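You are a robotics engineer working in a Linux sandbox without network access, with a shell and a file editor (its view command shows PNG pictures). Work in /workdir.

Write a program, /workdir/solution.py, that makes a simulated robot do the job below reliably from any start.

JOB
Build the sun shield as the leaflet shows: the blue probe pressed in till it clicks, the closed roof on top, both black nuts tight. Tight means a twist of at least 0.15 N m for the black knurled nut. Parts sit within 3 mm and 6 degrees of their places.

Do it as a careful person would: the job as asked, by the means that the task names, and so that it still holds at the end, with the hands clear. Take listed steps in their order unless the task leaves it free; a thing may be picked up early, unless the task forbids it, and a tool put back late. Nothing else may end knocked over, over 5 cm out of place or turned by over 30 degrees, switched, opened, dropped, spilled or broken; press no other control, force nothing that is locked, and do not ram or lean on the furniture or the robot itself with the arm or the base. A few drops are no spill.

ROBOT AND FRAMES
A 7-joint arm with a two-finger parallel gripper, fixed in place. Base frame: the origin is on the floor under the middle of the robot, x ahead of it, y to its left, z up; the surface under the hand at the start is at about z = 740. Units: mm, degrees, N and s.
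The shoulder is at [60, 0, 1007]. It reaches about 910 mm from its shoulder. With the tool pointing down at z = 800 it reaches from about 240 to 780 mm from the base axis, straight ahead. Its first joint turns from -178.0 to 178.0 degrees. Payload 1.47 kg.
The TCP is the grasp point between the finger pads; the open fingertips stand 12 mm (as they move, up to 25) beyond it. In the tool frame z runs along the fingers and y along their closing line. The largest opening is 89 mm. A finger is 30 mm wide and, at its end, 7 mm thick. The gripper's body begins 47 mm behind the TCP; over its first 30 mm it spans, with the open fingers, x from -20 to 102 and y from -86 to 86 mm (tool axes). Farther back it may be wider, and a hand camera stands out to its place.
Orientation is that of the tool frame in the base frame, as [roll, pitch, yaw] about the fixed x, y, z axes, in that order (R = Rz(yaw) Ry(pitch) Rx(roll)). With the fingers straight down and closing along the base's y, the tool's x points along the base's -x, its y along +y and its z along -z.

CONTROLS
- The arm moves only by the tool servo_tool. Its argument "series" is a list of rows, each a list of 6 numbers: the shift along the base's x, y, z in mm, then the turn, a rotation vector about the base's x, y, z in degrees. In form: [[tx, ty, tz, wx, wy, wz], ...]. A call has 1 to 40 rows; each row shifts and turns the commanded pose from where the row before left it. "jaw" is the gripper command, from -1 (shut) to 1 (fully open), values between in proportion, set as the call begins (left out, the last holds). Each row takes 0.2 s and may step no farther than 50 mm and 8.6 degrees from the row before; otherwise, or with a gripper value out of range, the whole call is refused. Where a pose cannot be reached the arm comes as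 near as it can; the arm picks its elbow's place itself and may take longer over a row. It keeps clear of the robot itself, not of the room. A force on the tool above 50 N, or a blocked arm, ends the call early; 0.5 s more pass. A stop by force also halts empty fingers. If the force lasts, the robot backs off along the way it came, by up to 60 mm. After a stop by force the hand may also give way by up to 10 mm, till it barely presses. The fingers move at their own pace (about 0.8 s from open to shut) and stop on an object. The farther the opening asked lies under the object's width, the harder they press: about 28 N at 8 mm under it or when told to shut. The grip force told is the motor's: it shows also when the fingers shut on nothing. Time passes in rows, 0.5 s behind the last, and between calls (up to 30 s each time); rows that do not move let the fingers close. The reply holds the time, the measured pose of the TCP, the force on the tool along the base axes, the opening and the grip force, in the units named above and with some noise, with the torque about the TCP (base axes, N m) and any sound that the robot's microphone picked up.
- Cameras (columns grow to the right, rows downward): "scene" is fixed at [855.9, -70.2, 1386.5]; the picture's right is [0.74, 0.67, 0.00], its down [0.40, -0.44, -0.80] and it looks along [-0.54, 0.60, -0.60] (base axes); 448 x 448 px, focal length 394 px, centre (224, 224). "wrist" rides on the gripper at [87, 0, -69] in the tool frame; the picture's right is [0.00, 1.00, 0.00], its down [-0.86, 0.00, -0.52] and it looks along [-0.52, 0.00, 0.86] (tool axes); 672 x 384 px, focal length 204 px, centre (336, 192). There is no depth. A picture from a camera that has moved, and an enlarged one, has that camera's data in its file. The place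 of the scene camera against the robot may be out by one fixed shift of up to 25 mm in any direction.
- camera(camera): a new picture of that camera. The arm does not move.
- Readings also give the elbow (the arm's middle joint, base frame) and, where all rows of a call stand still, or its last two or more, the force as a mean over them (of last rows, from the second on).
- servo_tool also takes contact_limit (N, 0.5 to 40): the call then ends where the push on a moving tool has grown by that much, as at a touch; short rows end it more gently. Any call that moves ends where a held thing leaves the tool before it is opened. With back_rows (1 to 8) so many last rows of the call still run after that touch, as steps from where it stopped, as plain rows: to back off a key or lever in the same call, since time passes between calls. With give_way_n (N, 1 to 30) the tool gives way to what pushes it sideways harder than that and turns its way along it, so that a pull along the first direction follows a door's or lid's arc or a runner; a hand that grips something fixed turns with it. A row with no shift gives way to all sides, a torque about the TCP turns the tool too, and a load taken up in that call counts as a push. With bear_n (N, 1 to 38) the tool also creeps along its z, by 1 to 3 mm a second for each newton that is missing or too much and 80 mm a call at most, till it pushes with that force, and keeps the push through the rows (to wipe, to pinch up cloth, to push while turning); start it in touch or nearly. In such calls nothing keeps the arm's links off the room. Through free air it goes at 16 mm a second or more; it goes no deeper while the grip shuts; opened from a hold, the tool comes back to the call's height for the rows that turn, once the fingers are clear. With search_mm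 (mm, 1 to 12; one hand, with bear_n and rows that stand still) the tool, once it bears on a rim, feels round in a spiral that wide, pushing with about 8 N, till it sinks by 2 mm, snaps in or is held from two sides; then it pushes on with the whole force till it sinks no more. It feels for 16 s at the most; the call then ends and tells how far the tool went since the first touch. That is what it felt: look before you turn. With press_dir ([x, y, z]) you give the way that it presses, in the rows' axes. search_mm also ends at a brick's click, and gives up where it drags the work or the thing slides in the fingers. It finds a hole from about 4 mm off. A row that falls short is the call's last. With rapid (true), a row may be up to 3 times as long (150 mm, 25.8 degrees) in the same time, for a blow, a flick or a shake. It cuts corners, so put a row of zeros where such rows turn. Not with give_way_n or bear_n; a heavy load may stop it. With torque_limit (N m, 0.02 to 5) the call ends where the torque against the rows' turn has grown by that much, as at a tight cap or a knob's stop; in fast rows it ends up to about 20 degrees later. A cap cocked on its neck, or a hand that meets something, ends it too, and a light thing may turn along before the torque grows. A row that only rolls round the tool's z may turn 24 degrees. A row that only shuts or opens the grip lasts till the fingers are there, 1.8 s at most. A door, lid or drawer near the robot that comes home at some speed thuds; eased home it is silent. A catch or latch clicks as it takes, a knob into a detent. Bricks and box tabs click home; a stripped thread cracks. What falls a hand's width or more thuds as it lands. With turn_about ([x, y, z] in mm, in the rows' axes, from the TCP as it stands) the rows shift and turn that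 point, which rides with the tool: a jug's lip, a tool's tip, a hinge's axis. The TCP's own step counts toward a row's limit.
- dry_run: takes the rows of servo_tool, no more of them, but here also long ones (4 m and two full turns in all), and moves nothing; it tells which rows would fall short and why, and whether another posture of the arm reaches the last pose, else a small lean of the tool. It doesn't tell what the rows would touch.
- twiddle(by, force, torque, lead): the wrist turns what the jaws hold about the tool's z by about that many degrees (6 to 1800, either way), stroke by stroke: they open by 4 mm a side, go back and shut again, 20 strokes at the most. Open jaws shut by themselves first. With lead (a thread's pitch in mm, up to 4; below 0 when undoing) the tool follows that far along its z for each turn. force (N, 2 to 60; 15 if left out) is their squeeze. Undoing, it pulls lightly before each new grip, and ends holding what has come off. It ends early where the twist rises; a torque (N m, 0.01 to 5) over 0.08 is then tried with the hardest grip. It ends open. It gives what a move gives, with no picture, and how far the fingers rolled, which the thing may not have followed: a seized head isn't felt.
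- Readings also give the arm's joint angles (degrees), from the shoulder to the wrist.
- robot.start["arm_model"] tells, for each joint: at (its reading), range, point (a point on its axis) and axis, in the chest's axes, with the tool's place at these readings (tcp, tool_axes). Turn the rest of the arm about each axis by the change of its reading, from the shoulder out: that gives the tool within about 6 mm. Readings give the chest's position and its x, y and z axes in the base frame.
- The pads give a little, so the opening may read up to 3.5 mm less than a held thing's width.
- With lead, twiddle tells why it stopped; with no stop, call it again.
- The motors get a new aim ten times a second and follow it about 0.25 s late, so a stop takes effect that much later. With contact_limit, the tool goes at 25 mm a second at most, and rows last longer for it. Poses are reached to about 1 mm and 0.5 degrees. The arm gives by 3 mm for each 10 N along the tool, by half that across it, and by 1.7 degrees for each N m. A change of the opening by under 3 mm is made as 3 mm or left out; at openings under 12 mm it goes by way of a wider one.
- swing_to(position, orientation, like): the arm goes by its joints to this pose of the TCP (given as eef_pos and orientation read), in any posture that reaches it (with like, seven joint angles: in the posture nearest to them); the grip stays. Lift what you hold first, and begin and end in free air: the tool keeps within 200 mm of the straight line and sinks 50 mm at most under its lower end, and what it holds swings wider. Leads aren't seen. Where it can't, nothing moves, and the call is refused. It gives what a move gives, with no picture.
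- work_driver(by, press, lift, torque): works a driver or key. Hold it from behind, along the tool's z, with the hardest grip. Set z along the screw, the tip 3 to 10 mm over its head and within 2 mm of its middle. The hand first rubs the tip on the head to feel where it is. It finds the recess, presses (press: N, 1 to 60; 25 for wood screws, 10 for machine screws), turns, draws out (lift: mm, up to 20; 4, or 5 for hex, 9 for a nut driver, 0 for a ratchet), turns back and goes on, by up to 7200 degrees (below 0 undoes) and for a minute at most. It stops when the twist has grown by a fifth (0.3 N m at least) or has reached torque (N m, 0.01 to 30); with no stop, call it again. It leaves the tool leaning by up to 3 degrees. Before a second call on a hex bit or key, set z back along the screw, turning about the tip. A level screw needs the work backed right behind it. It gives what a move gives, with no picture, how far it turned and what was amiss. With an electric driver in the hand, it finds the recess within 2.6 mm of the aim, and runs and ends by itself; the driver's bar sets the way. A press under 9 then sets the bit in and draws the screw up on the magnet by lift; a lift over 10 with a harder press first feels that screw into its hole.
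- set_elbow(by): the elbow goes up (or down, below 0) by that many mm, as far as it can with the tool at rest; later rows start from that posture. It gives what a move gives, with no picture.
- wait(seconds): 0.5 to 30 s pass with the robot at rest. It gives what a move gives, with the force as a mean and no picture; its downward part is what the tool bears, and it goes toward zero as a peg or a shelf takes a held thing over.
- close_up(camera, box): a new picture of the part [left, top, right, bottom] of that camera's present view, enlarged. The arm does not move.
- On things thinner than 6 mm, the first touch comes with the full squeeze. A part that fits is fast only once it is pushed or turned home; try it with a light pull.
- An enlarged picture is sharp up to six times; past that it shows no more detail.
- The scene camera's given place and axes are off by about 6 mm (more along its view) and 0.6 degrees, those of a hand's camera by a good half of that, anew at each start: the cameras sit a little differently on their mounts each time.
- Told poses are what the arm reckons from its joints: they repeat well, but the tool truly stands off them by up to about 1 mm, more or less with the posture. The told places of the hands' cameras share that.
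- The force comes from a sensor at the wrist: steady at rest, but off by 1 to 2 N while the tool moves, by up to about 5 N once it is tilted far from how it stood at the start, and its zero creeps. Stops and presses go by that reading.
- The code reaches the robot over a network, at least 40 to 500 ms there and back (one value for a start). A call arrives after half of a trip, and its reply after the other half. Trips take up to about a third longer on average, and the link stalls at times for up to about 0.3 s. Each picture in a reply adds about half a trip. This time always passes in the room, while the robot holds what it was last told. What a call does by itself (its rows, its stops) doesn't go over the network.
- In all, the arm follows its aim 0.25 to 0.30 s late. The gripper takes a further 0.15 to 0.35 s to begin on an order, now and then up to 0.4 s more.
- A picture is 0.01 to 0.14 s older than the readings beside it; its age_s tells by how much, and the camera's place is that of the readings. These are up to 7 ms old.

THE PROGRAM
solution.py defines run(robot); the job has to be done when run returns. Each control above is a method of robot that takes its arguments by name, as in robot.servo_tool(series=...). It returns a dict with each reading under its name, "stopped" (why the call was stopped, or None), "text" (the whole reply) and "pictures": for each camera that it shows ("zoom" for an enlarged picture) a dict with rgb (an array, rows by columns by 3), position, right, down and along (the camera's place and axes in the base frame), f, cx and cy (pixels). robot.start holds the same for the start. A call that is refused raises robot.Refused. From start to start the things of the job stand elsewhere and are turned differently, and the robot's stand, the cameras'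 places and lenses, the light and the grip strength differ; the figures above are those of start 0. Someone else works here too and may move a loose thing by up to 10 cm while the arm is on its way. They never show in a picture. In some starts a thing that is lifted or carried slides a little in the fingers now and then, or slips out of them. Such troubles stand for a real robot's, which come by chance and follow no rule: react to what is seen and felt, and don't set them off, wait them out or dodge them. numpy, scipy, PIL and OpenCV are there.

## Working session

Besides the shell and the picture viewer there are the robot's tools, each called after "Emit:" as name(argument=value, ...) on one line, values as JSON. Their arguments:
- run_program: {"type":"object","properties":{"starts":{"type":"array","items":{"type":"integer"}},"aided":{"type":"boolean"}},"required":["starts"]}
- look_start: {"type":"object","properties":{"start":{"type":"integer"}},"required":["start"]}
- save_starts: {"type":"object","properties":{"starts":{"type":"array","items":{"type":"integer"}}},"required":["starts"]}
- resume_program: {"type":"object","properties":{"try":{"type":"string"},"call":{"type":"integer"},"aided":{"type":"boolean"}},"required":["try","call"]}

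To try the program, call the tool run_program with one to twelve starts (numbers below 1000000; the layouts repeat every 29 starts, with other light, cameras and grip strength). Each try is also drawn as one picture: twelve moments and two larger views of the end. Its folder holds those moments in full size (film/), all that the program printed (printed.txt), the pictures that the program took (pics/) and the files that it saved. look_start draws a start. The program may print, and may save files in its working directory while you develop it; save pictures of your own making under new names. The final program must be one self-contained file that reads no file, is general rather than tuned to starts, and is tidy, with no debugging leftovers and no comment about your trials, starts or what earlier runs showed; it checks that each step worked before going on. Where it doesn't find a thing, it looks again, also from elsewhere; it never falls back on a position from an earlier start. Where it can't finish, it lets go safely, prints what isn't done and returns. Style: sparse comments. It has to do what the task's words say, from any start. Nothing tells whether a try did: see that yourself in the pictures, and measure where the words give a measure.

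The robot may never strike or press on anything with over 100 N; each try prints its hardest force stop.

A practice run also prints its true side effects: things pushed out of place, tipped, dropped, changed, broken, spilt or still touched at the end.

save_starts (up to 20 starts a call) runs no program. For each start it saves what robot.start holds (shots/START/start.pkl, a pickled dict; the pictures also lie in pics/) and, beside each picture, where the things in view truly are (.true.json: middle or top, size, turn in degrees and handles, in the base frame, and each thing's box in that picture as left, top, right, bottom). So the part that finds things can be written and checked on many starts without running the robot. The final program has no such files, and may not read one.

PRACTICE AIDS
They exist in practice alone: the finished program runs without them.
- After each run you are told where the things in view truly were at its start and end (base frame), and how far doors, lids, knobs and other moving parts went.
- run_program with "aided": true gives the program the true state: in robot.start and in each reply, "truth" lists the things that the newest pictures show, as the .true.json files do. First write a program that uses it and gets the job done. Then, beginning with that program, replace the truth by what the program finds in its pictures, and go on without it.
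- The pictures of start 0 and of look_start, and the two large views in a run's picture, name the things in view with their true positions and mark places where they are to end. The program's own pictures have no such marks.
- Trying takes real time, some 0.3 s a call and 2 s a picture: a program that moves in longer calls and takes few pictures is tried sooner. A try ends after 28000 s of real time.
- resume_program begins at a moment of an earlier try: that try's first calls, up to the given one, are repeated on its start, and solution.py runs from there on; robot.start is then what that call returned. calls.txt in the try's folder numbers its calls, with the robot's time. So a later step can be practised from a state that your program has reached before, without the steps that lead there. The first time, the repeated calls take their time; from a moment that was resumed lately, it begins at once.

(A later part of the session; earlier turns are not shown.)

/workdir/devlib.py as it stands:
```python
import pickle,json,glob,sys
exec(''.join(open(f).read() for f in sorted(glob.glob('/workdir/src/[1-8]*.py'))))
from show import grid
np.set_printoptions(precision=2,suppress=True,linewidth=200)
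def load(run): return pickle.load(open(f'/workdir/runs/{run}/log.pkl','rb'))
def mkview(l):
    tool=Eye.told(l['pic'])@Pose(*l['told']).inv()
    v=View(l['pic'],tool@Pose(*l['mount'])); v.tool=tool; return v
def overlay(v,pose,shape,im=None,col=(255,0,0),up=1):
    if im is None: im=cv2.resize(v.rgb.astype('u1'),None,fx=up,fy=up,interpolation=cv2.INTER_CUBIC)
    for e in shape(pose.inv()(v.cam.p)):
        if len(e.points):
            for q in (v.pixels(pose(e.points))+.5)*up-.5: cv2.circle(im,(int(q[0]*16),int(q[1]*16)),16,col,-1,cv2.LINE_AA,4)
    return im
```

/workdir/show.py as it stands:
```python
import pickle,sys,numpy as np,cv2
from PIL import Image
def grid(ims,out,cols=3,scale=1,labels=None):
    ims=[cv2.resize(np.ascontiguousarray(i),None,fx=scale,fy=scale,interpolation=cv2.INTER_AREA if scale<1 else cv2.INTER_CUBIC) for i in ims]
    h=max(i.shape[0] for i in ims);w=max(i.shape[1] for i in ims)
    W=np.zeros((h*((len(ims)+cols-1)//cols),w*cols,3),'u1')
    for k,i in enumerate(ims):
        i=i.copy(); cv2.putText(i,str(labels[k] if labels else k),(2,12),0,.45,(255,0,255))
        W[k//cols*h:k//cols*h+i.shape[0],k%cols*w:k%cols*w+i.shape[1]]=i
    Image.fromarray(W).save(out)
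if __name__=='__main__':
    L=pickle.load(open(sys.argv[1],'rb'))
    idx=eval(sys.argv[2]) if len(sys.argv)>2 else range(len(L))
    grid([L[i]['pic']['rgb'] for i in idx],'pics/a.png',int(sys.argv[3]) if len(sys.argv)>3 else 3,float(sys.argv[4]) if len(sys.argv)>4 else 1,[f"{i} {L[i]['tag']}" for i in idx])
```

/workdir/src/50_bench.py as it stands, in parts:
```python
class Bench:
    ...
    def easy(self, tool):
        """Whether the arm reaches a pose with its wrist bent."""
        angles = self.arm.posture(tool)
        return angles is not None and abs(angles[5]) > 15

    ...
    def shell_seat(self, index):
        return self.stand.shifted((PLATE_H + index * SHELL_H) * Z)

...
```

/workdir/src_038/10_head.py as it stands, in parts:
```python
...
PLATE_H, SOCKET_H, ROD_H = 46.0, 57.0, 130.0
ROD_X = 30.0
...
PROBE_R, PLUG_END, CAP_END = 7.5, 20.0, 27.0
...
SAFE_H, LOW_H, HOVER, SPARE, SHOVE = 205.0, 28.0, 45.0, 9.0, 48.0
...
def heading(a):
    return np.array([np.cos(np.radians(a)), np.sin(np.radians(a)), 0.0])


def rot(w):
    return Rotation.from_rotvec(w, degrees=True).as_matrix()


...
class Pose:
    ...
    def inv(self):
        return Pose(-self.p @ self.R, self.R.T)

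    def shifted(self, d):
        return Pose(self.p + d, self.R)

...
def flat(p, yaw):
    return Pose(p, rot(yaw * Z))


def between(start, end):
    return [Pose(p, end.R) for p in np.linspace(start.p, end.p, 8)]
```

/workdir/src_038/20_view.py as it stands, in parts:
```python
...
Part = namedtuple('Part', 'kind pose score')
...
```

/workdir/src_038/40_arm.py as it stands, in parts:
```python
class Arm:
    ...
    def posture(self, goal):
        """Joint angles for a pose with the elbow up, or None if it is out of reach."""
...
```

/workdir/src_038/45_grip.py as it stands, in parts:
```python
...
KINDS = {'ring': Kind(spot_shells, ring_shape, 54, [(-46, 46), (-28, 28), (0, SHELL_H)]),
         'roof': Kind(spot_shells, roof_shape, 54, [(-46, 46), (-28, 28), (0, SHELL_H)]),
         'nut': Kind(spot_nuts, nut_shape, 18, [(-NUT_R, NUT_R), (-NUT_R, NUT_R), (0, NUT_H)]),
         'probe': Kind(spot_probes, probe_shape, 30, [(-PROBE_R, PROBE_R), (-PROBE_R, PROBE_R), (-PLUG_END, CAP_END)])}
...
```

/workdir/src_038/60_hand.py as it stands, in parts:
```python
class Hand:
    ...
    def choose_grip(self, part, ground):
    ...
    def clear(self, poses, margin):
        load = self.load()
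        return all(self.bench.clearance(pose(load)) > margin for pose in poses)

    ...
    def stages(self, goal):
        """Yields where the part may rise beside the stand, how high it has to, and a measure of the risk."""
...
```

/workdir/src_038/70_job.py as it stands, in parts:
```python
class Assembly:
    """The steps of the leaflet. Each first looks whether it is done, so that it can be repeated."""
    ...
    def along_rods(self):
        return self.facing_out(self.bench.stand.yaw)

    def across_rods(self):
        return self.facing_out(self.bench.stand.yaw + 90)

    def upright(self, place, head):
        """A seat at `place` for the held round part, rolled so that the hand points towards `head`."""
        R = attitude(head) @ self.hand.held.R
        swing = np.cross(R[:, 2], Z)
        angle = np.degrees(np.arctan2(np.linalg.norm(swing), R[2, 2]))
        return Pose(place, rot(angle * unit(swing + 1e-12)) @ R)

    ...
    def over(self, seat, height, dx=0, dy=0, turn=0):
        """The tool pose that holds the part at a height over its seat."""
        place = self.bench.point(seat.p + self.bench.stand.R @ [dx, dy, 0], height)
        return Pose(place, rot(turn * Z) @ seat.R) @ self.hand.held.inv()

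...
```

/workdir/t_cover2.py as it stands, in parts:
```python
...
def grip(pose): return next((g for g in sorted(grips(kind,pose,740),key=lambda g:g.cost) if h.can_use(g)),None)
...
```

Emit:
run_program(starts=[203,204,205,206,207,208,209,210,211,212,213,214], aided=true)

```text
start 203: the program ran to its end; ended at 1182 s after 490 calls; force stops 0; side effects: none; picture: runs/038_start203/film.png
truly, at the start (base frame, mm): white louvre ring middle [195.0, 510.0, 749.0], turned 85.0 degrees; white louvre ring middle [402.0, 599.0, 749.0], turned 79.0 degrees; white louvre ring middle [517.0, 552.0, 749.0], turned -158.0 degrees; white shield roof middle [622.0, 389.0, 749.0], turned -67.0 degrees; blue air probe middle [417.0, 307.0, 747.0], turned 98.0 degrees; black knurled nut middle [255.0, 412.0, 747.0], turned -58.0 degrees; black knurled nut middle [504.0, 341.0, 747.0], turned 129.0 degrees; wooden probe holder middle [468.0, 260.0, 747.0], turned -45.0 degrees; shield stand middle [454.0, 423.0, 805.0], turned -45.0 degrees
truly, at the end (base frame, mm): white louvre ring middle [453.0, 423.0, 831.0], turned 134.0 degrees; white louvre ring middle [453.0, 423.0, 813.0], turned 134.0 degrees; white louvre ring middle [453.0, 423.0, 795.0], turned -46.0 degrees; white shield roof middle [453.0, 423.0, 849.0], turned -46.0 degrees; black knurled nut middle [433.0, 444.0, 865.0], turned -117.0 degrees; black knurled nut middle [474.0, 401.0, 865.0], turned 42.0 degrees; shield stand middle [453.0, 422.0, 805.0], turned -46.0 degrees; wooden probe holder middle [468.0, 260.0, 747.0], turned -45.0 degrees; shield leaflet middle [707.0, 684.0, 873.0], turned -42.0 degrees; scrap tray middle [364.0, 753.0, 754.0], turned -45.0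 degrees
Trouble with the third ring: the ring has moved.
Trouble with the first nut: it slipped out of the fingers.
The sun shield is built.

start 204: the program ran to its end; ended at 1193 s after 534 calls; force stops 0; side effects: none; picture: runs/038_start204/film.png
truly, at the start (base frame, mm): white louvre ring middle [211.0, 359.0, 749.0], turned -71.0 degrees; white louvre ring middle [292.0, 587.0, 749.0], turned -5.0 degrees; white louvre ring middle [453.0, 534.0, 749.0], turned -106.0 degrees; white shield roof middle [480.0, 381.0, 749.0], turned -175.0 degrees; blue air probe middle [386.0, 338.0, 747.0], turned 167.0 degrees; black knurled nut middle [380.0, 238.0, 747.0], turned 150.0 degrees; black knurled nut middle [440.0, 295.0, 747.0], turned -71.0 degrees; wooden probe holder middle [327.0, 260.0, 747.0], turned -45.0 degrees; shield stand middle [313.0, 423.0, 805.0], turned -45.0 degrees
truly, at the end (base frame, mm): white louvre ring middle [312.0, 424.0, 795.0], turned -45.0 degrees; white louvre ring middle [312.0, 424.0, 813.0], turned 135.0 degrees; white louvre ring middle [312.0, 424.0, 831.0], turned -45.0 degrees; white shield roof middle [312.0, 424.0, 849.0], turned -45.0 degrees; black knurled nut middle [291.0, 445.0, 865.0], turned 115.0 degrees; black knurled nut middle [333.0, 402.0, 865.0], turned -138.0 degrees; shield stand middle [312.0, 423.0, 805.0], turned -45.0 degrees; wooden probe holder middle [327.0, 260.0, 747.0], turned -45.0 degrees; shield leaflet middle [570.0, 688.0, 873.0], turned -48.0 degrees; scrap tray middle [223.0, 753.0, 754.0], turned -45.0 degrees
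Trouble with the first ring: the ring has moved.
Trouble with the roof: it slipped out of the fingers.
Trouble with the roof: it slipped out of the fingers.
Trouble with the first nut: it slipped out of the fingers.
The sun shield is built.

start 205: the program ran to its end; ended at 991 s after 464 calls; force stops 0; side effects: none; picture: runs/038_start205/film.png
truly, at the start (base frame, mm): white louvre ring middle [140.0, 420.0, 749.0], turned 149.0 degrees; white louvre ring middle [180.0, 601.0, 749.0], turned 70.0 degrees; white louvre ring middle [450.0, 487.0, 749.0], turned 133.0 degrees; white shield roof middle [214.0, 306.0, 749.0], turned 105.0 degrees; blue air probe middle [458.0, 304.0, 747.0], turned 105.0 degrees; black knurled nut middle [224.0, 503.0, 747.0], turned -131.0 degrees; black knurled nut middle [397.0, 223.0, 747.0], turned -155.0 degrees; wooden probe holder middle [327.0, 260.0, 747.0], turned -45.0 degrees; shield stand middle [313.0, 423.0, 805.0], turned -45.0 degrees
truly, at the end (base frame, mm): white louvre ring middle [312.0, 424.0, 813.0], turned 136.0 degrees; white louvre ring middle [312.0, 424.0, 831.0], turned 136.0 degrees; white louvre ring middle [312.0, 424.0, 795.0], turned 136.0 degrees; white shield roof middle [312.0, 424.0, 849.0], turned 136.0 degrees; black knurled nut middle [334.0, 402.0, 865.0], turned -138.0 degrees; black knurled nut middle [291.0, 444.0, 865.0], turned 163.0 degrees; shield stand middle [312.0, 423.0, 805.0], turned -44.0 degrees; wooden probe holder middle [327.0, 260.0, 747.0], turned -45.0 degrees; shield leaflet middle [550.0, 691.0, 873.0], turned -46.0 degrees; scrap tray middle [223.0, 753.0, 754.0], turned -45.0 degrees
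Trouble with the probe: the probe has moved.
The sun shield is built.

start 206: the program ran to its end; ended at 1015 s after 514 calls; force stops 0; side effects: none; picture: runs/038_start206/film.png
truly, at the start (base frame, mm): white louvre ring middle [265.0, 482.0, 749.0], turned -65.0 degrees; white louvre ring middle [357.0, 550.0, 749.0], turned -41.0 degrees; white louvre ring middle [453.0, 593.0, 749.0], turned 117.0 degrees; white shield roof middle [634.0, 423.0, 749.0], turned -164.0 degrees; blue air probe middle [428.0, 283.0, 747.0], turned 40.0 degrees; black knurled nut middle [387.0, 356.0, 747.0], turned -77.0 degrees; black knurled nut middle [586.0, 538.0, 747.0], turned 85.0 degrees; shield stand middle [454.0, 423.0, 805.0], turned -45.0 degrees
truly, at the end (base frame, mm): white louvre ring middle [454.0, 422.0, 831.0], turned -46.0 degrees; white louvre ring middle [454.0, 422.0, 795.0], turned -46.0 degrees; white louvre ring middle [454.0, 422.0, 813.0], turned 134.0 degrees; white shield roof middle [454.0, 422.0, 849.0], turned 134.0 degrees; black knurled nut middle [475.0, 401.0, 865.0], turned 79.0 degrees; black knurled nut middle [433.0, 444.0, 865.0], turned -11.0 degrees; shield stand middle [454.0, 423.0, 805.0], turned -45.0 degrees; wooden probe holder middle [466.0, 262.0, 747.0], turned -45.0 degrees; shield leaflet middle [696.0, 683.0, 873.0], turned -51.0 degrees; scrap tray middle [364.0, 753.0, 754.0], turned -45.0 degrees
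Trouble with the first ring: it slipped out of the fingers.
Trouble with the first ring: it slipped out of the fingers.
Trouble with the roof: it slipped out of the fingers.
The sun shield is built.

start 207: the program ran to its end; ended at 1023 s after 485 calls; force stops 0; side effects: none; picture: runs/038_start207/film.png
truly, at the start (base frame, mm): white louvre ring middle [154.0, 549.0, 749.0], turned 116.0 degrees; white louvre ring middle [282.0, 622.0, 749.0], turned 169.0 degrees; white louvre ring middle [312.0, 385.0, 749.0], turned -136.0 degrees; white shield roof middle [502.0, 590.0, 749.0], turned -134.0 degrees; blue air probe middle [238.0, 509.0, 747.0], turned -120.0 degrees; black knurled nut middle [349.0, 305.0, 747.0], turned 117.0 degrees; black knurled nut middle [475.0, 422.0, 747.0], turned 11.0 degrees; wooden probe holder middle [397.0, 331.0, 747.0], turned -45.0 degrees; shield stand middle [383.0, 494.0, 805.0], turned -45.0 degrees
truly, at the end (base frame, mm): white louvre ring middle [383.0, 495.0, 831.0], turned 134.0 degrees; white louvre ring middle [383.0, 495.0, 813.0], turned -46.0 degrees; white louvre ring middle [383.0, 494.0, 795.0], turned -46.0 degrees; white shield roof middle [383.0, 495.0, 849.0], turned -46.0 degrees; black knurled nut middle [362.0, 516.0, 865.0], turned 74.0 degrees; black knurled nut middle [404.0, 473.0, 865.0], turned 48.0 degrees; shield stand middle [383.0, 494.0, 805.0], turned -46.0 degrees; wooden probe holder middle [397.0, 331.0, 747.0], turned -45.0 degrees; scrap tray middle [293.0, 824.0, 754.0], turned -45.0 degrees; shield leaflet middle [645.0, 769.0, 873.0], turned -43.0 degrees
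The sun shield is built.

start 208: the program ran to its end; ended at 1151 s after 495 calls; force stops 0; side effects: none; picture: runs/038_start208/film.png
truly, at the start (base frame, mm): white louvre ring middle [207.0, 510.0, 749.0], turned -42.0 degrees; white louvre ring middle [315.0, 550.0, 749.0], turned 57.0 degrees; white louvre ring middle [307.0, 330.0, 749.0], turned -44.0 degrees; white shield roof middle [479.0, 520.0, 749.0], turned 38.0 degrees; blue air probe middle [547.0, 332.0, 747.0], turned -21.0 degrees; black knurled nut middle [269.0, 433.0, 747.0], turned -58.0 degrees; black knurled nut middle [524.0, 290.0, 747.0], turned 140.0 degrees; wooden probe holder middle [433.0, 225.0, 747.0], turned -45.0 degrees
truly, at the end (base frame, mm): white louvre ring middle [418.0, 388.0, 831.0], turned -43.0 degrees; white louvre ring middle [418.0, 387.0, 813.0], turned 137.0 degrees; white louvre ring middle [418.0, 387.0, 795.0], turned -43.0 degrees; white shield roof middle [418.0, 387.0, 849.0], turned 137.0 degrees; black knurled nut middle [396.0, 408.0, 865.0], turned -134.0 degrees; black knurled nut middle [440.0, 367.0, 865.0], turned 72.0 degrees; shield stand middle [418.0, 388.0, 805.0], turned -43.0 degrees; wooden probe holder middle [433.0, 225.0, 747.0], turned -45.0 degrees; shield leaflet middle [665.0, 651.0, 873.0], turned -49.0 degrees; scrap tray middle [329.0, 718.0, 754.0], turned -45.0 degrees
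Trouble with the third ring: it slipped out of the fingers.
Trouble with the first nut: it slipped out of the fingers.
The sun shield is built.

start 209: the program ran to its end; ended at 894 s after 440 calls; force stops 0; side effects: none; picture: runs/038_start209/film.png
truly, at the start (base frame, mm): white louvre ring middle [395.0, 248.0, 749.0], turned 111.0 degrees; white louvre ring middle [578.0, 457.0, 749.0], turned 139.0 degrees; white louvre ring middle [380.0, 446.0, 749.0], turned -94.0 degrees; white shield roof middle [691.0, 314.0, 749.0], turned 10.0 degrees; blue air probe middle [509.0, 73.0, 747.0], turned -1.0 degrees; black knurled nut middle [342.0, 356.0, 747.0], turned -28.0 degrees; black knurled nut middle [556.0, 222.0, 747.0], turned -61.0 degrees; wooden probe holder middle [503.0, 154.0, 747.0], turned -45.0 degrees; shield stand middle [489.0, 317.0, 805.0], turned -45.0 degrees
truly, at the end (base frame, mm): white louvre ring middle [489.0, 316.0, 795.0], turned -45.0 degrees; white louvre ring middle [489.0, 316.0, 813.0], turned 135.0 degrees; white louvre ring middle [490.0, 316.0, 831.0], turned 135.0 degrees; white shield roof middle [490.0, 316.0, 849.0], turned -45.0 degrees; black knurled nut middle [468.0, 338.0, 865.0], turned -74.0 degrees; black knurled nut middle [510.0, 295.0, 865.0], turned -9.0 degrees; shield stand middle [489.0, 316.0, 805.0], turned -45.0 degrees; wooden probe holder middle [503.0, 154.0, 747.0], turned -45.0 degrees; shield leaflet middle [736.0, 573.0, 873.0], turned -44.0 degrees; scrap tray middle [400.0, 647.0, 754.0], turned -45.0 degrees
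The sun shield is built.

start 210: the program ran to its end; ended at 1072 s after 460 calls; force stops 0; side effects: none; picture: runs/038_start210/film.png
truly, at the start (base frame, mm): white louvre ring middle [489.0, 508.0, 749.0], turned 155.0 degrees; white louvre ring middle [192.0, 425.0, 749.0], turned 26.0 degrees; white louvre ring middle [274.0, 515.0, 749.0], turned -50.0 degrees; white shield roof middle [501.0, 363.0, 749.0], turned -40.0 degrees; blue air probe middle [608.0, 403.0, 747.0], turned 8.0 degrees; black knurled nut middle [347.0, 620.0, 747.0], turned 53.0 degrees; black knurled nut middle [524.0, 430.0, 747.0], turned 40.0 degrees; shield stand middle [383.0, 423.0, 805.0], turned -45.0 degrees; wooden probe holder middle [397.0, 260.0, 747.0], turned -45.0 degrees
truly, at the end (base frame, mm): white louvre ring middle [382.0, 423.0, 795.0], turned -45.0 degrees; white louvre ring middle [383.0, 423.0, 831.0], turned 135.0 degrees; white louvre ring middle [382.0, 423.0, 813.0], turned -45.0 degrees; white shield roof middle [382.0, 423.0, 849.0], turned 135.0 degrees; black knurled nut middle [362.0, 444.0, 865.0], turned -6.0 degrees; black knurled nut middle [404.0, 401.0, 865.0], turned -6.0 degrees; shield stand middle [383.0, 423.0, 805.0], turned -45.0 degrees; wooden probe holder middle [397.0, 260.0, 747.0], turned -45.0 degrees; scrap tray middle [293.0, 753.0, 754.0], turned -45.0 degrees; shield leaflet middle [648.0, 701.0, 873.0], turned -42.0 degrees
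The sun shield is built.

start 211: the program ran to its end; ended at 1009 s after 488 calls; force stops 0; side effects: none; picture: runs/038_start211/film.png
truly, at the start (base frame, mm): white louvre ring middle [283.0, 480.0, 749.0], turned -78.0 degrees; white louvre ring middle [584.0, 545.0, 749.0], turned 169.0 degrees; white louvre ring middle [331.0, 658.0, 749.0], turned 89.0 degrees; white shield roof middle [541.0, 407.0, 749.0], turned 157.0 degrees; blue air probe middle [644.0, 403.0, 747.0], turned -71.0 degrees; black knurled nut middle [552.0, 633.0, 747.0], turned -87.0 degrees; black knurled nut middle [561.0, 302.0, 747.0], turned 7.0 degrees
truly, at the end (base frame, mm): white louvre ring middle [454.0, 494.0, 795.0], turned -46.0 degrees; white louvre ring middle [454.0, 494.0, 831.0], turned -46.0 degrees; white louvre ring middle [454.0, 493.0, 813.0], turned 134.0 degrees; white shield roof middle [454.0, 494.0, 849.0], turned -46.0 degrees; black knurled nut middle [474.0, 472.0, 865.0], turned -137.0 degrees; black knurled nut middle [432.0, 515.0, 865.0], turned -53.0 degrees; shield stand middle [453.0, 494.0, 805.0], turned -46.0 degrees; wooden probe holder middle [468.0, 331.0, 747.0], turned -45.0 degrees; shield leaflet middle [688.0, 747.0, 873.0], turned -41.0 degrees; scrap tray middle [364.0, 824.0, 754.0], turned -45.0 degrees
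Trouble with the first ring: the ring has moved.
The sun shield is built.

start 212: the program ran to its end; ended at 936 s after 487 calls; force stops 0; side effects: none; picture: runs/038_start212/film.png
truly, at the start (base frame, mm): white louvre ring middle [193.0, 586.0, 749.0], turned 62.0 degrees; white louvre ring middle [348.0, 640.0, 749.0], turned 42.0 degrees; white louvre ring middle [529.0, 475.0, 749.0], turned 29.0 degrees; white shield roof middle [308.0, 373.0, 749.0], turned 84.0 degrees; blue air probe middle [463.0, 573.0, 747.0], turned 3.0 degrees; black knurled nut middle [444.0, 306.0, 747.0], turned -36.0 degrees; black knurled nut middle [489.0, 393.0, 747.0], turned -43.0 degrees; shield stand middle [383.0, 494.0, 805.0], turned -45.0 degrees
truly, at the end (base frame, mm): white louvre ring middle [383.0, 494.0, 831.0], turned 136.0 degrees; white louvre ring middle [383.0, 494.0, 795.0], turned 135.0 degrees; white louvre ring middle [383.0, 494.0, 813.0], turned 135.0 degrees; white shield roof middle [383.0, 495.0, 849.0], turned 136.0 degrees; black knurled nut middle [361.0, 515.0, 865.0], turned -137.0 degrees; black knurled nut middle [404.0, 473.0, 865.0], turned -88.0 degrees; shield stand middle [383.0, 494.0, 805.0], turned -44.0 degrees; wooden probe holder middle [397.0, 331.0, 747.0], turned -45.0 degrees; shield leaflet middle [634.0, 755.0, 873.0], turned -44.0 degrees; scrap tray middle [293.0, 824.0, 754.0], turned -45.0 degrees
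Trouble with the first ring: the ring has moved.
The sun shield is built.

start 213: the program ran to its end; ended at 85 s after 63 calls; force stops 0; side effects: sh probe on the floor; picture: runs/038_start213/film.png
truly, at the start (base frame, mm): white louvre ring middle [203.0, 457.0, 749.0], turned 141.0 degrees; white louvre ring middle [244.0, 309.0, 749.0], turned 92.0 degrees; white louvre ring middle [340.0, 551.0, 749.0], turned -131.0 degrees; white shield roof middle [449.0, 480.0, 749.0], turned 126.0 degrees; blue air probe middle [447.0, 260.0, 747.0], turned 140.0 degrees; black knurled nut middle [509.0, 318.0, 747.0], turned -101.0 degrees; black knurled nut middle [460.0, 338.0, 747.0], turned 143.0 degrees; shield stand middle [348.0, 387.0, 805.0], turned -45.0 degrees; wooden probe holder middle [362.0, 225.0, 747.0], turned -45.0 degrees
truly, at the end (base frame, mm): white louvre ring middle [203.0, 457.0, 749.0], turned 141.0 degrees; white louvre ring middle [244.0, 309.0, 749.0], turned 92.0 degrees; white louvre ring middle [340.0, 551.0, 749.0], turned -131.0 degrees; white shield roof middle [449.0, 480.0, 749.0], turned 126.0 degrees; black knurled nut middle [509.0, 318.0, 747.0], turned -101.0 degrees; black knurled nut middle [460.0, 338.0, 747.0], turned 143.0 degrees; black clamp knob middle [141.0, 834.0, 849.0], turned -45.0 degrees
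Trouble with the probe: it slipped out of the fingers.
Stopped, as no usable probe was found. Not done: the probe, the first ring, the second ring, the third ring, the roof, the first nut, the second nut.

start 214: the program ran to its end; ended at 1117 s after 533 calls; force stops 0; side effects: none; picture: runs/038_start214/film.png
truly, at the start (base frame, mm): white louvre ring middle [290.0, 303.0, 749.0], turned 135.0 degrees; white louvre ring middle [268.0, 583.0, 749.0], turned 54.0 degrees; white louvre ring middle [208.0, 409.0, 749.0], turned 16.0 degrees; white shield roof middle [568.0, 335.0, 749.0], turned -11.0 degrees; blue air probe middle [351.0, 324.0, 747.0], turned 147.0 degrees; black knurled nut middle [489.0, 170.0, 747.0], turned 172.0 degrees; black knurled nut middle [310.0, 461.0, 747.0], turned -66.0 degrees; shield stand middle [419.0, 387.0, 805.0], turned -45.0 degrees; wooden probe holder middle [433.0, 225.0, 747.0], turned -45.0 degrees
truly, at the end (base frame, mm): white louvre ring middle [419.0, 387.0, 795.0], turned 136.0 degrees; white louvre ring middle [419.0, 387.0, 831.0], turned 136.0 degrees; white louvre ring middle [419.0, 387.0, 813.0], turned 136.0 degrees; white shield roof middle [419.0, 388.0, 849.0], turned 136.0 degrees; black knurled nut middle [397.0, 408.0, 865.0], turned 124.0 degrees; black knurled nut middle [440.0, 367.0, 865.0], turned -111.0 degrees; shield stand middle [419.0, 388.0, 805.0], turned -44.0 degrees; wooden probe holder middle [433.0, 225.0, 747.0], turned -45.0 degrees; scrap tray middle [329.0, 718.0, 754.0], turned -45.0 degrees; shield leaflet middle [685.0, 667.0, 873.0], turned -43.0 degrees
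Trouble with the roof: it slipped out of the fingers.
Trouble with the first nut: it slipped out of the fingers.
The sun shield is built.
```

```bash
cd /workdir && grep -v ' pic ' runs/038_start213/trace.txt | cut -c1-260 | sed -n '16,60p'
```

```text
30.9    top 0.048787363725722344 0.9210526315789473
28 33.1 swing swing<travel<look_down  [311.6, 336.9, 1070.4] [179.9, -15.8, 53.4] F [-0.2, -0.5, 0.0] [0.08, -0.03, -0.01] w 20.0 0.0 [ 53 -24   0 128   0  60   0] 
30 35.3 swing swing<travel<look_down  [399.2, 222.1, 945.5] [-179.7, -16.0, 33.6] F [-0.2, -0.1, -0.1] [0.03, -0.02, -0.02] w 20.0 0.1 [ 33 -22   0 147   0  38  -1] 
35.3 locate probe [449.89 258.56 749.21] [-0.37 -0.22  0.  ] [-0.77  0.64  0.  ] 1.0
35.3 grip probe 15 False 0 20 22.4 140.53429887913464
33 38.1 servo hold_still<jaws<pick {'jaw': -0.46} [399.5, 221.8, 946.4] [-179.9, -16.1, 33.6] F [-0.64, -0.31, -0.28] [0.06, -0.12, -0.02] w 24.0 0.1 [ 33 -22   0 147   0  38  -1] 
34 41.1 swing swing<travel<pick  [449.6, 259.0, 946.3] [179.8, 0.1, 140.5] F [-0.4, -0.7, -0.3] [0.11, -0.06, 0.0] w 24.0 0.2 [  35    1   -1  120    0   59 -107] 
35 47.2 servo feel<travel<pick {'contact_limit': 6} [449.8, 258.3, 814.4] [179.9, 0.1, 140.4] F [-0.4, -0.4, -0.1] [0.07, -0.05, 0.0] w 24.0 0.0 [  34   13    0  128    0   38 -107] 
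47.2 locate probe [449.31 259.14 749.21] [-0.58  0.58  0.  ] [-0.77  0.64  0.  ] 1.0
37 49.6 servo feel<pick<fetch {'contact_limit': 5} [449.1, 259.2, 789.2] [179.9, 0.1, 140.4] F [-0.3, -0.4, 0.2] [0.06, -0.04, 0.0] w 24.0 0.0 [  34   16    0  129    0   34 -107] 
49.6 locate probe [449.22 259.07 749.21] [-0.09 -0.07  0.  ] [-0.77  0.64  0.  ] 0.9886363636363636
39 51.8 servo feel<pick<fetch {'contact_limit': 5} [449.8, 259.5, 769.1] [179.9, 0.1, 140.4] F [-0.5, -0.4, 0.3] [0.07, -0.07, 0.0] w 24.0 0.1 [  34   19    0  129    0   32 -106] 
51.8 locate probe [449.26 258.94 749.21] [ 0.03 -0.13  0.  ] [-0.77  0.64  0.  ] 0.9545454545454546
41 53.5 servo hold_still<jaws<pick {'jaw': -1.0} [449.8, 259.5, 769.3] [179.8, 0.1, 140.4] F [-0.43, -0.44, 0.21] [0.05, -0.05, 0.0] w 14.7 27.9 [  34   19    0  129    0   32 -107] 
42 55.0 servo go<move<pick  [448.8, 259.1, 797.9] [179.8, 0.1, 140.4] F [-0.3, -0.3, -0.1] [0.05, -0.06, -0.01] w 14.7 27.7 [  33   15    0  129    0   36 -106] 
43 57.5 servo go<rise<travel  [448.8, 258.8, 948.2] [179.8, 0.1, 140.4] F [-0.4, -0.4, 0.0] [0.06, -0.06, 0.0] w 0.0 21.8 [  32    0    2  120    0   60 -107] ['heard: thud', 'stopped in row 7: the held thing left the tool; the commanded pose is now the measur
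44 59.0 servo hold_still<jaws<release {'jaw': -0.46} [449.1, 258.8, 948.4] [179.8, 0.1, 140.4] F [-0.2, -0.41, 0.08] [0.06, -0.03, 0.0] w 24.0 0.1 [  32    0    2  120    0   60 -107] ['heard: thud']
45 62.2 swing swing<travel<view_stand  [292.2, 330.2, 966.8] [-179.8, -3.9, 45.1] F [-0.1, -0.5, 0.1] [0.09, -0.01, 0.0] w 24.0 0.1 [ 52 -15   3 134   0  58  10] 
62.2 track [ 0.34 -0.3   0.  ] 1.0
62.2    top -0.018741888945612573 0.9210526315789473
47 64.1 servo hold_still<jaws<probe_gap {'jaw': 1.0} [292.3, 330.1, 966.8] [-179.8, -3.9, 45.1] F [-0.24, -0.53, 0.19] [0.08, -0.02, 0.0] w 88.9 0.0 [ 52 -15   3 134   0  58   9] 
48 65.7 swing swing<travel<probe_gap  [393.9, 430.3, 951.1] [-180.0, -4.8, 45.2] F [-0.3, -0.3, 0.2] [0.05, -0.04, 0.0] w 88.9 0.1 [ 50  12   3 106  -2  57   8] 
65.7 probe gap 0 [-0.2   0.13 57.  ] [ 0.    0.   -3.83 -3.65  0.17  0.  ] 0.09090909090909091
65.7 probe gap 4 [-0.2   0.13 57.  ] [ 0.  0. -0.  0.  0. -0.] 0.0
65.7 probe gap 8 [-0.2   0.13 57.  ] [ 0. -0.  0.  0. -0.  0.] 0.0
50 67.5 swing swing<travel<view_stand  [292.5, 329.3, 966.5] [179.9, -4.5, 45.2] F [-0.1, 0.0, 0.3] [0.01, -0.01, -0.01] w 88.9 0.0 [ 54 -16   2 134   0  57  10] 
67.5 track [-0.29 -0.47  0.  ] 1.0
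67.5    top -0.012169433446985067 0.9078947368421053
52 69.7 swing swing<travel<look_down  [311.3, 335.9, 1070.5] [-179.7, -16.1, 53.3] F [-0.4, -0.4, 0.1] [0.06, -0.05, -0.01] w 88.9 0.0 [ 53 -24   0 129   0  60   0] 
54 72.6 swing swing<travel<look_down  [388.7, 439.7, 1072.1] [179.8, -16.0, 53.5] F [-0.1, -0.5, -0.4] [0.09, -0.02, -0.01] w 88.9 0.0 [ 53   1   1 104   0  60   0] 
56 75.7 swing swing<travel<look_down  [160.7, 457.3, 1071.3] [-179.9, -16.0, 77.9] F [-0.3, -0.5, -0.3] [0.1, -0.04, -0.03] w 88.9 0.1 [ 75 -15   2 120   1  59  -1] 
58 79.2 swing swing<travel<look_down  [410.7, 265.6, 1071.9] [-179.9, -16.1, 37.6] F [-0.1, -0.2, 0.0] [0.03, -0.01, -0.01] w 88.9 0.0 [ 37 -20   0 125   0  59  -1] 
60 82.6 swing swing<travel<look_down  [246.5, 247.7, 1071.4] [179.8, -16.1, 53.5] F [-0.4, -0.3, 0.0] [0.05, -0.06, -0.02] w 88.9 0.1 [ 51 -47   1 143   1  68  -1] 
62 84.9 swing swing<travel<look_down  [-22.4, 484.5, 1071.0] [179.8, -16.0, 100.2] F [-0.3, 0.2, -0.1] [-0.02, -0.03, -0.02] w 88.9 0.1 [ 96 -10   3 116   1  58  -1] 
```

View /workdir/runs/038_start213/film.png

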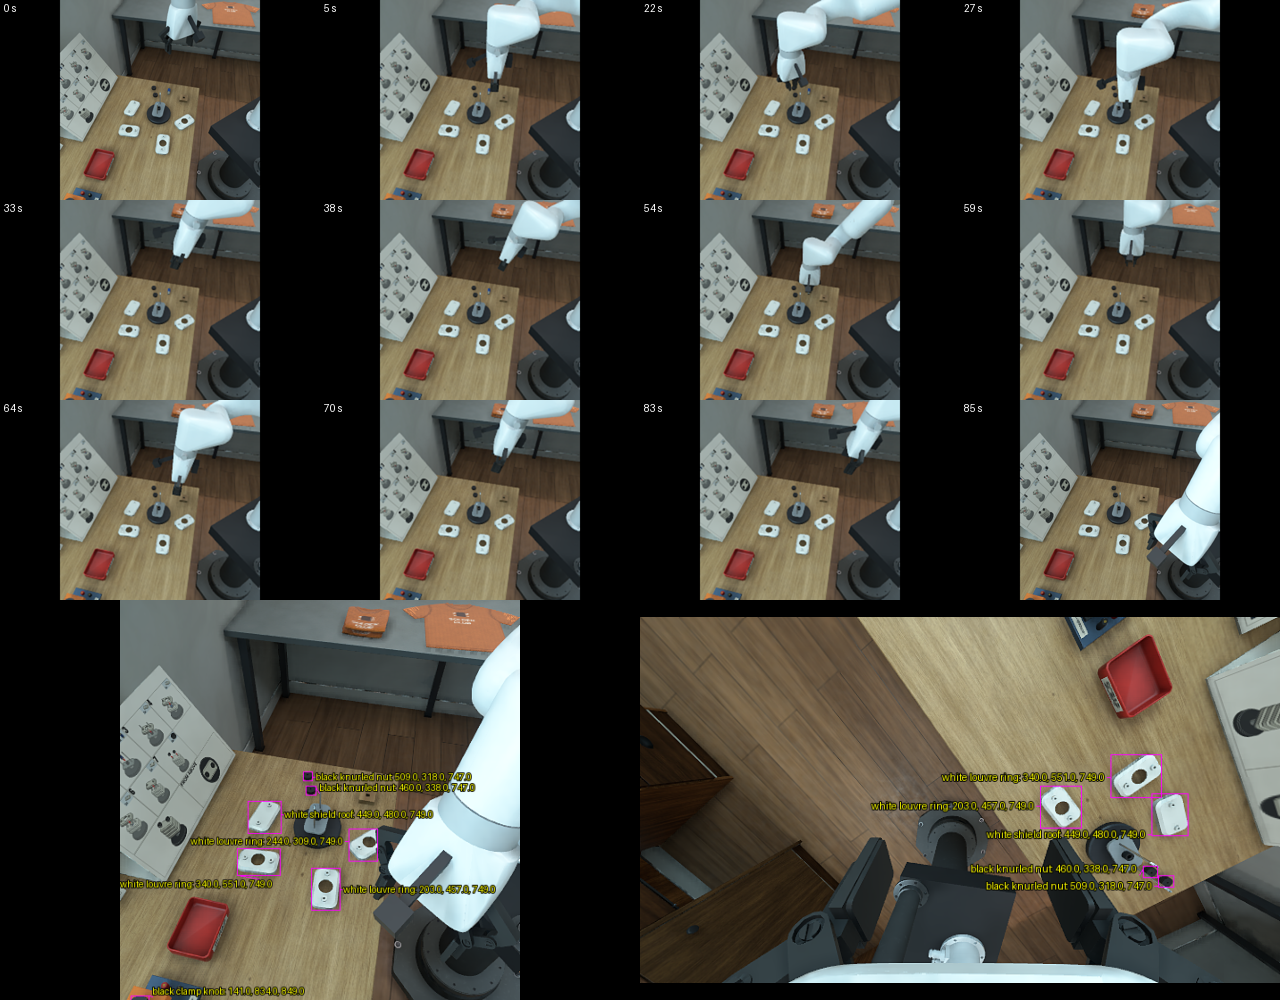

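```bash
cd /workdir && for r in runs/033_* runs/034_* runs/038_*; do echo $r pd=$(grep -c 'put down' $r/trace.txt) pdhigh=$(grep -c 'travel<put_down' $r/trace.txt) route=$(grep -c ' route ' $r/trace.txt) high=$(grep -c 'high route' $r/trace.txt) $(grep 'left the tool' $r/trace.txt | awk '{print $4"@"$7$8$9}' | tr '\n' ' '); done
```

```text
runs/033_start149 pd=2 pdhigh=1 route=8 high=0 go<carry<stack@860.1][180.0,0.0,
runs/033_start150 pd=0 pdhigh=0 route=6 high=1
runs/033_start151 pd=0 pdhigh=0 route=5 high=2
runs/034_start152 pd=1 pdhigh=0 route=7 high=0
runs/034_start153 pd=2 pdhigh=2 route=5 high=0
runs/034_start154 pd=1 pdhigh=1 route=7 high=1 feel<<genexpr><glide@[429.3,351.1,794.9]
runs/034_start155 pd=0 pdhigh=1 route=8 high=0 feel<travel<put_down@[506.2,384.0,817.9] go<carry<stack@869.8][-179.9,-0.2,
runs/034_start156 pd=0 pdhigh=0 route=7 high=0
runs/034_start174 pd=1 pdhigh=0 route=5 high=2
runs/034_start175 pd=1 pdhigh=0 route=7 high=0
runs/034_start176 pd=0 pdhigh=0 route=6 high=1
runs/034_start177 pd=1 pdhigh=0 route=6 high=2 feel<carry<plug_in@[417.8,308.4,863.1]
runs/034_start178 pd=1 pdhigh=1 route=7 high=0 hold_still<lower<sink@887.1][-179.7,-1.6, feel<touch_down<put_down@[303.8,602.3,783.9]
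runs/034_start179 pd=0 pdhigh=0 route=9 high=1 go<move<pick@791.7][-180.0,0.2, go<carry<stack@857.5][180.0,0.0, go<carry<set_nut@869.2][179.8,0.1, feel<<genexpr><glide@[269.2,431.9,794.7]
runs/034_start180 pd=0 pdhigh=0 route=5 high=2
runs/038_start203 pd=1 pdhigh=0 route=5 high=3 go<rise<travel@943.9][179.9,-32.0,
runs/038_start204 pd=1 pdhigh=0 route=10 high=0 feel<<genexpr><glide@[482.1,378.5,791.5] go<carry<stack@921.4][179.9,0.1, feel<<genexpr><glide@[390.6,302.2,796.1]
runs/038_start205 pd=1 pdhigh=0 route=6 high=1
runs/038_start206 pd=0 pdhigh=0 route=9 high=1 go<carry<stack@921.3][179.9,-0.1, go<carry<stack@920.8][180.0,-0.1, go<carry<stack@923.0][-180.0,-0.1,
runs/038_start207 pd=2 pdhigh=1 route=7 high=0
runs/038_start208 pd=0 pdhigh=0 route=8 high=1 go<carry<stack@920.1][-179.9,0.0, go<carry<set_nut@925.1][179.9,-0.2,
runs/038_start209 pd=0 pdhigh=0 route=5 high=2
runs/038_start210 pd=1 pdhigh=0 route=7 high=0
runs/038_start211 pd=2 pdhigh=2 route=7 high=0
runs/038_start212 pd=1 pdhigh=1 route=6 high=1
runs/038_start213 pd=0 pdhigh=0 route=0 high=0 go<rise<travel@948.2][179.8,0.1,
runs/038_start214 pd=1 pdhigh=0 route=9 high=0 go<carry<stack@806.8][179.9,-0.2, go<carry<set_nut@926.0][-179.8,-0.1,
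```

```bash
cd /workdir && cat t_cover3.py; for r in runs/033_start149 runs/034_start153 runs/034_start154 runs/034_start178 runs/038_start207 runs/038_start211 runs/038_start212; do echo $r; grep -E ' stand | grip |put down|travel<put_down' $r/trace.txt | grep -B1 -A1 'travel<put_down' | cut -c1-150; done
```

```text
from devlib import *
class R: pass
r=R(); r.start=pickle.load(open('shots/8/start.pkl','rb')); r.out=open('/dev/null','w')
b=Bench(r); h=Hand(b)
b.arm.low[3]=float(sys.argv[4]); kind=sys.argv[1]; b.stacked=int(sys.argv[2]); b.plugged=kind!='probe'
rng=np.random.default_rng(0); hand=hand_points(0)
class G:
    room=None
    def at(s,im,p): return np.clip(np.linalg.norm((p-b.stand.p)[:,:2],axis=1)-62,0,80)
def grip(pose): return next((g for g in sorted(grips(kind,pose,740),key=lambda g:g.cost) if h.can_use(g)),None)
for st in [(454,494),(313,423),(489,317),(383,423)]:
    b.stand=flat([*st,740],-45); res=[]
    for _ in range(int(sys.argv[3])):
        rad=KINDS[kind].radius*0.6+58+rng.uniform(0,1)**1.5*130; p=b.stand.p+rad*heading(rng.uniform(0,360)); yaw=rng.uniform(0,360)
        pose=Pose(p+7.5*Z,rot(yaw*Z)@rot(90*Y)) if kind=='probe' else flat(p,yaw if kind!='nut' else 0)
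        if np.hypot(*(pose(fill(KINDS[kind].box))-b.stand.p)[:,:2].T).min()<(53 if kind=='nut' else 56): continue
        s=''
        while grip(pose) is None and len(s)<4:
            o=next((o for o in h.shoves(Part(kind,pose,1),G()) if b.workable(o[0],hand) and b.workable(o[0].shifted(46*o[1]),hand)),None)
            if o is None: s+='X'; break
            s+='d' if o[2] else 'p'; pose=pose.shifted(41*o[1])
        if s: res.append(s)
    print(kind,st,res,flush=True)
runs/033_start149
388.8 grip roof 56 False 32.0 32.2 45.80694321160062
244 421.2 servo feel<travel<put_down {'contact_limit': 6} [323.9, 619.9, 810.1] [-179.9, -12.0, 45.6] F [-0.1, 0.6, -0.3] [-0.09, -0.01, 0.01] w 56.0 
425.2 put down [324.27 620.82 766.54] 1.3790977054068208
runs/034_start153
121.2 grip ring 56 False 42.0 43.3 -10.641322704253891
95 155.9 servo feel<travel<put_down {'contact_limit': 6} [231.3, 591.1, 812.8] [179.9, -22.1, -10.5] F [0.2, 0.6, 0.7] [-0.06, 0.08, -0.03] w 56.1 26.
159.7 put down [233.07 592.01 766.81] 2.474800215644109
--
340.4 grip roof 56 False 20.0 21.6 -23.166109080796094
228 371.4 servo feel<travel<put_down {'contact_limit': 6} [321.5, 487.3, 806.9] [-179.8, 0.0, -23.1] F [0.1, 0.0, 0.1] [0.01, 0.02, 0.0] w 56.1 26.7 [
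375.3 put down [321.11 485.95 762.76] 1.2177442493793933
runs/034_start154
87.9 grip probe 15 False 20 21.1 3.1332821246833515
82 118.3 servo feel<travel<put_down {'contact_limit': 6} [292.7, 553.9, 813.3] [-180.0, -0.1, 138.2] F [0.5, 0.3, -0.1] [-0.05, 0.08, 0.0] w 14.3 24.5
122.0 put down [291.17 553.47 766.89] 3.354143912308359
runs/034_start178
302.8 grip roof 56 False 29.0 29.2 45.786960029155374
232 333.9 servo feel<travel<put_down {'contact_limit': 6} [303.8, 602.3, 807.7] [180.0, -0.1, 45.7] F [0.7, -0.1, -0.1] [0.02, 0.11, -0.02] w 55.9 26.
349.8 grip roof 56 True 0 0.5 46.40075885747974
runs/038_start207
339.4 grip roof 56 False 0 29.0 29.2 45.8156316936379
234 373.0 servo feel<travel<put_down {'contact_limit': 6} [305.3, 602.5, 809.3] [-180.0, -0.1, 45.9] F [-0.1, 0.3, -0.2] [-0.03, -0.02, 0.01] w 56.0 2
376.9 put down [305.41 602.49 764.02] 2.049694604343813
runs/038_start211
117.7 grip ring 56 False 0 42.0 43.3 -10.553889427738238
99 152.8 servo feel<travel<put_down {'contact_limit': 6} [233.5, 594.2, 814.2] [179.8, -21.9, -10.4] F [-0.2, -0.3, -0.4] [0.04, -0.06, 0.0] w 55.9 27
156.6 put down [234.6  593.43 768.49] 2.716202054487894
--
349.7 grip roof 56 False 0 20.0 21.4 -23.08169707693282
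253 380.4 servo feel<travel<put_down {'contact_limit': 6} [320.1, 489.0, 809.0] [179.8, 0.0, -23.1] F [-0.1, 0.5, 0.5] [-0.05, -0.01, 0.0] w 55.9 27.8
384.2 put down [320.77 489.7  764.45] 1.2549161085320293
runs/038_start212
30.9 grip probe 15 False 0 20 21.2 2.7493431109948903
47 62.0 servo feel<travel<put_down {'contact_limit': 6} [292.3, 556.1, 814.2] [-180.0, 0.1, 137.8] F [0.2, 0.4, 0.0] [-0.05, 0.04, -0.01] w 14.8 28.2 
65.8 put down [291.45 554.68 767.06] 2.8091003755614565
```

```bash
cd /workdir && for r in runs/033_* runs/034_* runs/038_*; do grep -E ' stand | grip |high route| route |locate' $r/trace.txt | awk -v r=$r '/ stand /{st=$0} / grip /{g=$0} /locate/{l=$0} /high route/{print r, st, "|", substr(l,1,50), "|", g, "|", (prev ~ / route /)?"STOPPED":""} {prev=$0}' | sed -E 's/([0-9]\.[0-9]{1})[0-9]+/\1/g'; done
```

```text
runs/033_start150 30.0 stand [418.3 388.5 741.2 ] -44.9 | 52.4 locate probe [543.1 334.1 748.7 ] [-0.3  -0 | 37.0 grip probe 15 True 0 4.3 -21.0 | 
runs/033_start151 41.0 stand [489.2 317.8 740.8] -44.8 | 69.2 locate probe [505.9  74.0 748.3] [-0.2 -0 | 50.2 grip probe 15 True 0 5.8 -0.9 | 
runs/033_start151 41.0 stand [489.2 317.8 740.8] -44.8 | 466.7 locate nut [556.0 222.6 740.8] [-0.   -0. | 447.8 grip nut 24 True 0 1.7 -45.0 | 
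runs/034_start154 25.9 stand [382.8 493.2 740.4] -44.9 | 142.4 locate probe [292.0 553.8 747.9] [-0.1   | 129.5 grip probe 15 True 0 1.6 138.3 | 
runs/034_start174 27.9 stand [453.3 423.2  741.2] -44.9 | 78.0 locate probe [344.3 343.8 748.7] [0.0 0.2 | 65.2 grip probe 15 True 0 1.1 98.0 | 
runs/034_start174 27.9 stand [453.3 423.2  741.2] -44.9 | 370.2 locate nut [503.3  341.1 741.2] [ 0.0 -0. | 356.2 grip nut 24 True 32 32.8 75.0 | 
runs/034_start176 29.4 stand [311.9 422.0 740.9] -45.0 | 49.4 locate probe [458.5 299.7  748.4] [ 0.1 -0 | 35.2 grip probe 15 True 0 1.5 105.0 | 
runs/034_start177 29.2 stand [453.6 423.0 739.8] -45.0 | 127.7 locate probe [344.3 403.1 747.3] [ 0.7 - | 112.8 grip probe 15 True 0 3.0 126.8 | 
runs/034_start177 29.2 stand [453.6 423.0 739.8] -45.0 | 457.1 locate nut [390.5 352.7 739.8] [0.4 0.4 | 439.8 grip nut 24 True 12 18.7 -149.9 | 
runs/034_start179 34.3 stand [418.2 387.6 740.7] -44.9 | 58.9 locate probe [541.5 333.7 748.2] [-1.2  0 | 41.7 grip probe 15 True 0 4.2 -21.0 | 
runs/034_start180 31.2 stand [490.5 316.8  740.5] -44.9 | 52.8 locate probe [506.7  72.8 748.0] [-0.0 -0 | 37.5 grip probe 15 True 0 6.0 -1.1 | 
runs/034_start180 31.2 stand [490.5 316.8  740.5] -44.9 | 388.9 locate nut [557.2 221.4 740.5] [-0.0  0. | 373.1 grip nut 24 True 0 1.7 -45.0 | 
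runs/038_start203 41.8 stand [453.5 422.3 740.1] -44.9 | 109.6 locate probe [361.2 355.1 747.6] [ 0.2 - | 92.4 grip probe 15 True 0 0 1.1 97.9 | 
runs/038_start203 41.8 stand [453.5 422.3 740.1] -44.9 | 527.5 locate nut [503.3  341.3 740.1] [-0.1  0. | 508.1 grip nut 24 True 0 32 32.8 75.0 | 
runs/038_start203 41.8 stand [453.5 422.3 740.1] -44.9 | 568.8 locate nut [503.4 342.9 740.1] [ 0.0 -0. | 551.0 grip nut 24 True 0 32 32.8 75.0 | 
runs/038_start205 32.4 stand [312.0 422.3  740.3] -44.9 | 112.2 locate probe [430.4 309.8 747.8] [ 0.0 - | 97.6 grip probe 15 True 0 0 1.1 89.9 | 
runs/038_start206 29.0 stand [453.5 422.9 740.3] -44.8 | 455.1 locate nut [386.3 356.9 740.3] [0.2 0.0 | 438.6 grip nut 24 True 0 12 18.4 -149.9 | 
runs/038_start208 38.5 stand [418.7 386.9 739.6] -44.9 | 64.6 locate probe [543.7 332.5 747.1] [0.0 0.0 | 46.5 grip probe 15 True 0 0 4.2 -21.0 | 
runs/038_start209 27.8 stand [489.6 316.6 739.9] -45.0 | 46.1 locate probe [504.4  72.9 747.4] [-1.0 -0 | 32.8 grip probe 15 True 0 0 6.0 -1.2 | 
runs/038_start209 27.8 stand [489.6 316.6 739.9] -45.0 | 339.3 locate nut [556.3 221.9 739.9] [0.0 0.0 | 325.4 grip nut 24 True 0 0 1.5 -45.0 | 
runs/038_start212 25.7 stand [383.2 493.3 740.6] -45.0 | 86.1 locate probe [287.5 548.4 748.1] [-0.2  0 | 73.2 grip probe 15 True 0 0 1.6 137.8 | 
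```

```bash
cd /workdir && cat > t_route.py <<'E'
from devlib import *
import collections,time
class R: pass
r=R(); r.start=pickle.load(open('shots/8/start.pkl','rb')); r.out=open('/dev/null','w')
job=Assembly(r); b,h,arm=job.bench,job.hand,job.arm
class G:
    room=inland=clutter=None
    def at(s,im,p): return np.clip(np.linalg.norm((p-b.stand.p)[:,:2],axis=1)-62,0,80)
class G0:
    room=inland=clutter=None
    def at(s,im,p): return np.zeros(len(p))
b.ground=G()
def setup(kind,st,pose):
    b.stand=flat([*st,740],-45); b.plugged=kind!='probe'; b.stacked={'probe':0,'ring':1,'roof':3,'nut':4}[kind]
    part=Part(kind,pose,1); g=h.choose_grip(part,G0())
    if g is None or not g.ready: return None
    h.part,h.grip,h.held=part,g,g.tool.inv()@pose
    arm.aim=arm.tool=g.tool.shifted(LOW_H*Z); arm.reply={'joint angles':arm.posture(arm.aim),'t':0}
    if kind=='probe': return job.over(job.upright(b.stand.p,job.across_rods()),SOCKET_H+PLUG_END+12)
    if kind=='nut': return job.over(job.upright(b.stand([ROD_X*rng.choice([1,-1]),0,ROD_H]),job.across_rods()),ROD_H+19)
    seat=b.shell_seat(b.stacked)
    if (seat@h.held.inv()).R[:,0]@heading(job.along_rods())<0: seat=flat(seat.p,seat.yaw+180)
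    return job.over(seat,ROD_H+19)
rng=np.random.default_rng(0)
def cases(kind,n):
    for st in [(454,494),(313,423),(489,317),(383,423)]:
        for _ in range(n):
            rad=KINDS[kind].radius+75+rng.uniform(0,1)*130; p=np.r_[st,740]+rad*heading(rng.uniform(0,360)); yaw=rng.uniform(0,360)
            if p[:2]@[.707,.707]<st@np.array([.707,.707])-150: continue
            pose=Pose(p+7.5*Z,rot(yaw*Z)@rot(90*Y)) if kind=='probe' else flat(p,yaw if kind!='nut' else 0)
            goal=setup(kind,st,pose)
            if goal is not None: yield st,pose,goal
if __name__=='__main__':
    kind=sys.argv[1]; C=collections.Counter()
    for st,pose,goal in cases(kind,int(sys.argv[2])):
        why=[]
        for stage,top,end,risk in sorted(h.stages(goal),key=lambda r:r[-1]):
            way=arm.way(stage)
            w='R' if not h.clear(between(stage,top),10) else 'T' if not b.easy(top) else 's' if not h.clear(way[:1],5) else 'c' if not h.clear(way[1:],12) else 'E' if not b.easy(stage) else 'e' if not all(map(b.easy,way[1::2])) else '.'
            why.append(w)
            if w=='.': break
        ok=why and why[-1]=='.'; C[bool(ok)]+=1
        if not ok: print(st,(pose.p-b.stand.p)[:2],round(h.grip.tool.yaw),h.grip.cost,''.join(why))
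    print(C)
E
(python3 t_route.py probe 25 > /tmp/a.txt &  python3 t_route.py nut 12 > /tmp/b.txt & python3 t_route.py ring 12 > /tmp/c.txt; wait); cat /tmp/a.txt /tmp/b.txt /tmp/c.txt; nproc
```

```text
(454, 494) [ 41.48 -98.79] -31 0 eeeeeeeeceeee
(454, 494) [  91.09 -207.44] 1 0 eeeeeeeeeeeee
(454, 494) [-136.47  -65.83] 116 0 eeeeeeeeeeeee
(454, 494) [ 31.57 218.47] -136 0 ccRcRRRcRRccT
(454, 494) [-54.35 172.06] -118 0 cccRRcRcccRcc
(313, 423) [169.71 149.5 ] -98 0 ccRRTRRRRRRRR
(313, 423) [215.76 -25.61] -15 0 ccTRReRRReeee
(313, 423) [122.51 -21.28] -40 0 ccTRRcRRcRccc
(313, 423) [-210.24   26.58] 84 0 eeeeeeTeeeeee
(313, 423) [185.55 -96.71] 96 0 ceTReeReeReTe
(313, 423) [ -20.89 -106.66] 6 0 eeeeTeeTTTeTT
(313, 423) [ 61.66 -95.4 ] 24 0 ecTcTTeeceeee
(313, 423) [-156.6   168.02] -161 0 eeeTeeReRceee
(313, 423) [ 105.51 -148.55] 52 0 eeTeTTeReeeee
(313, 423) [133.25 -84.61] 16 0 ccTReeReTeeRT
(489, 317) [-70.32  79.71] 28 0 ssTccccReReec
(489, 317) [166.71 -24.84] -81 0 ccTRRcRRRcccc
(489, 317) [ 205.04 -103.31] -91 0 ccTRceRceReee
(489, 317) [ 61.96 169.2 ] -171 0 ccRRTRRRRRcRc
(489, 317) [179.14   7.22] -82 0 ccRTRRRcRRccc
(489, 317) [-97.66  82.81] 23 0 cceeTeeReeeee
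(489, 317) [103.56  48.99] -47 0 ccRTRRRRRRRcc
(383, 423) [-187.39    4.04] 59 0 eeeeeeeeeTeee
(383, 423) [-157.33  144.4 ] 117 0 eeeeTeeReeeee
(383, 423) [ 114.88 -111.28] 31 0 eeeeTeeReceee
(383, 423) [ 120.51 -161.83] 50 0 eeeeeTeReeeee
(383, 423) [-113.3    17.09] 154 0 eeeeeeeTeeeee
Counter({False: 27, True: 20})
Counter({True: 44})
Counter({True: 32})
2
```

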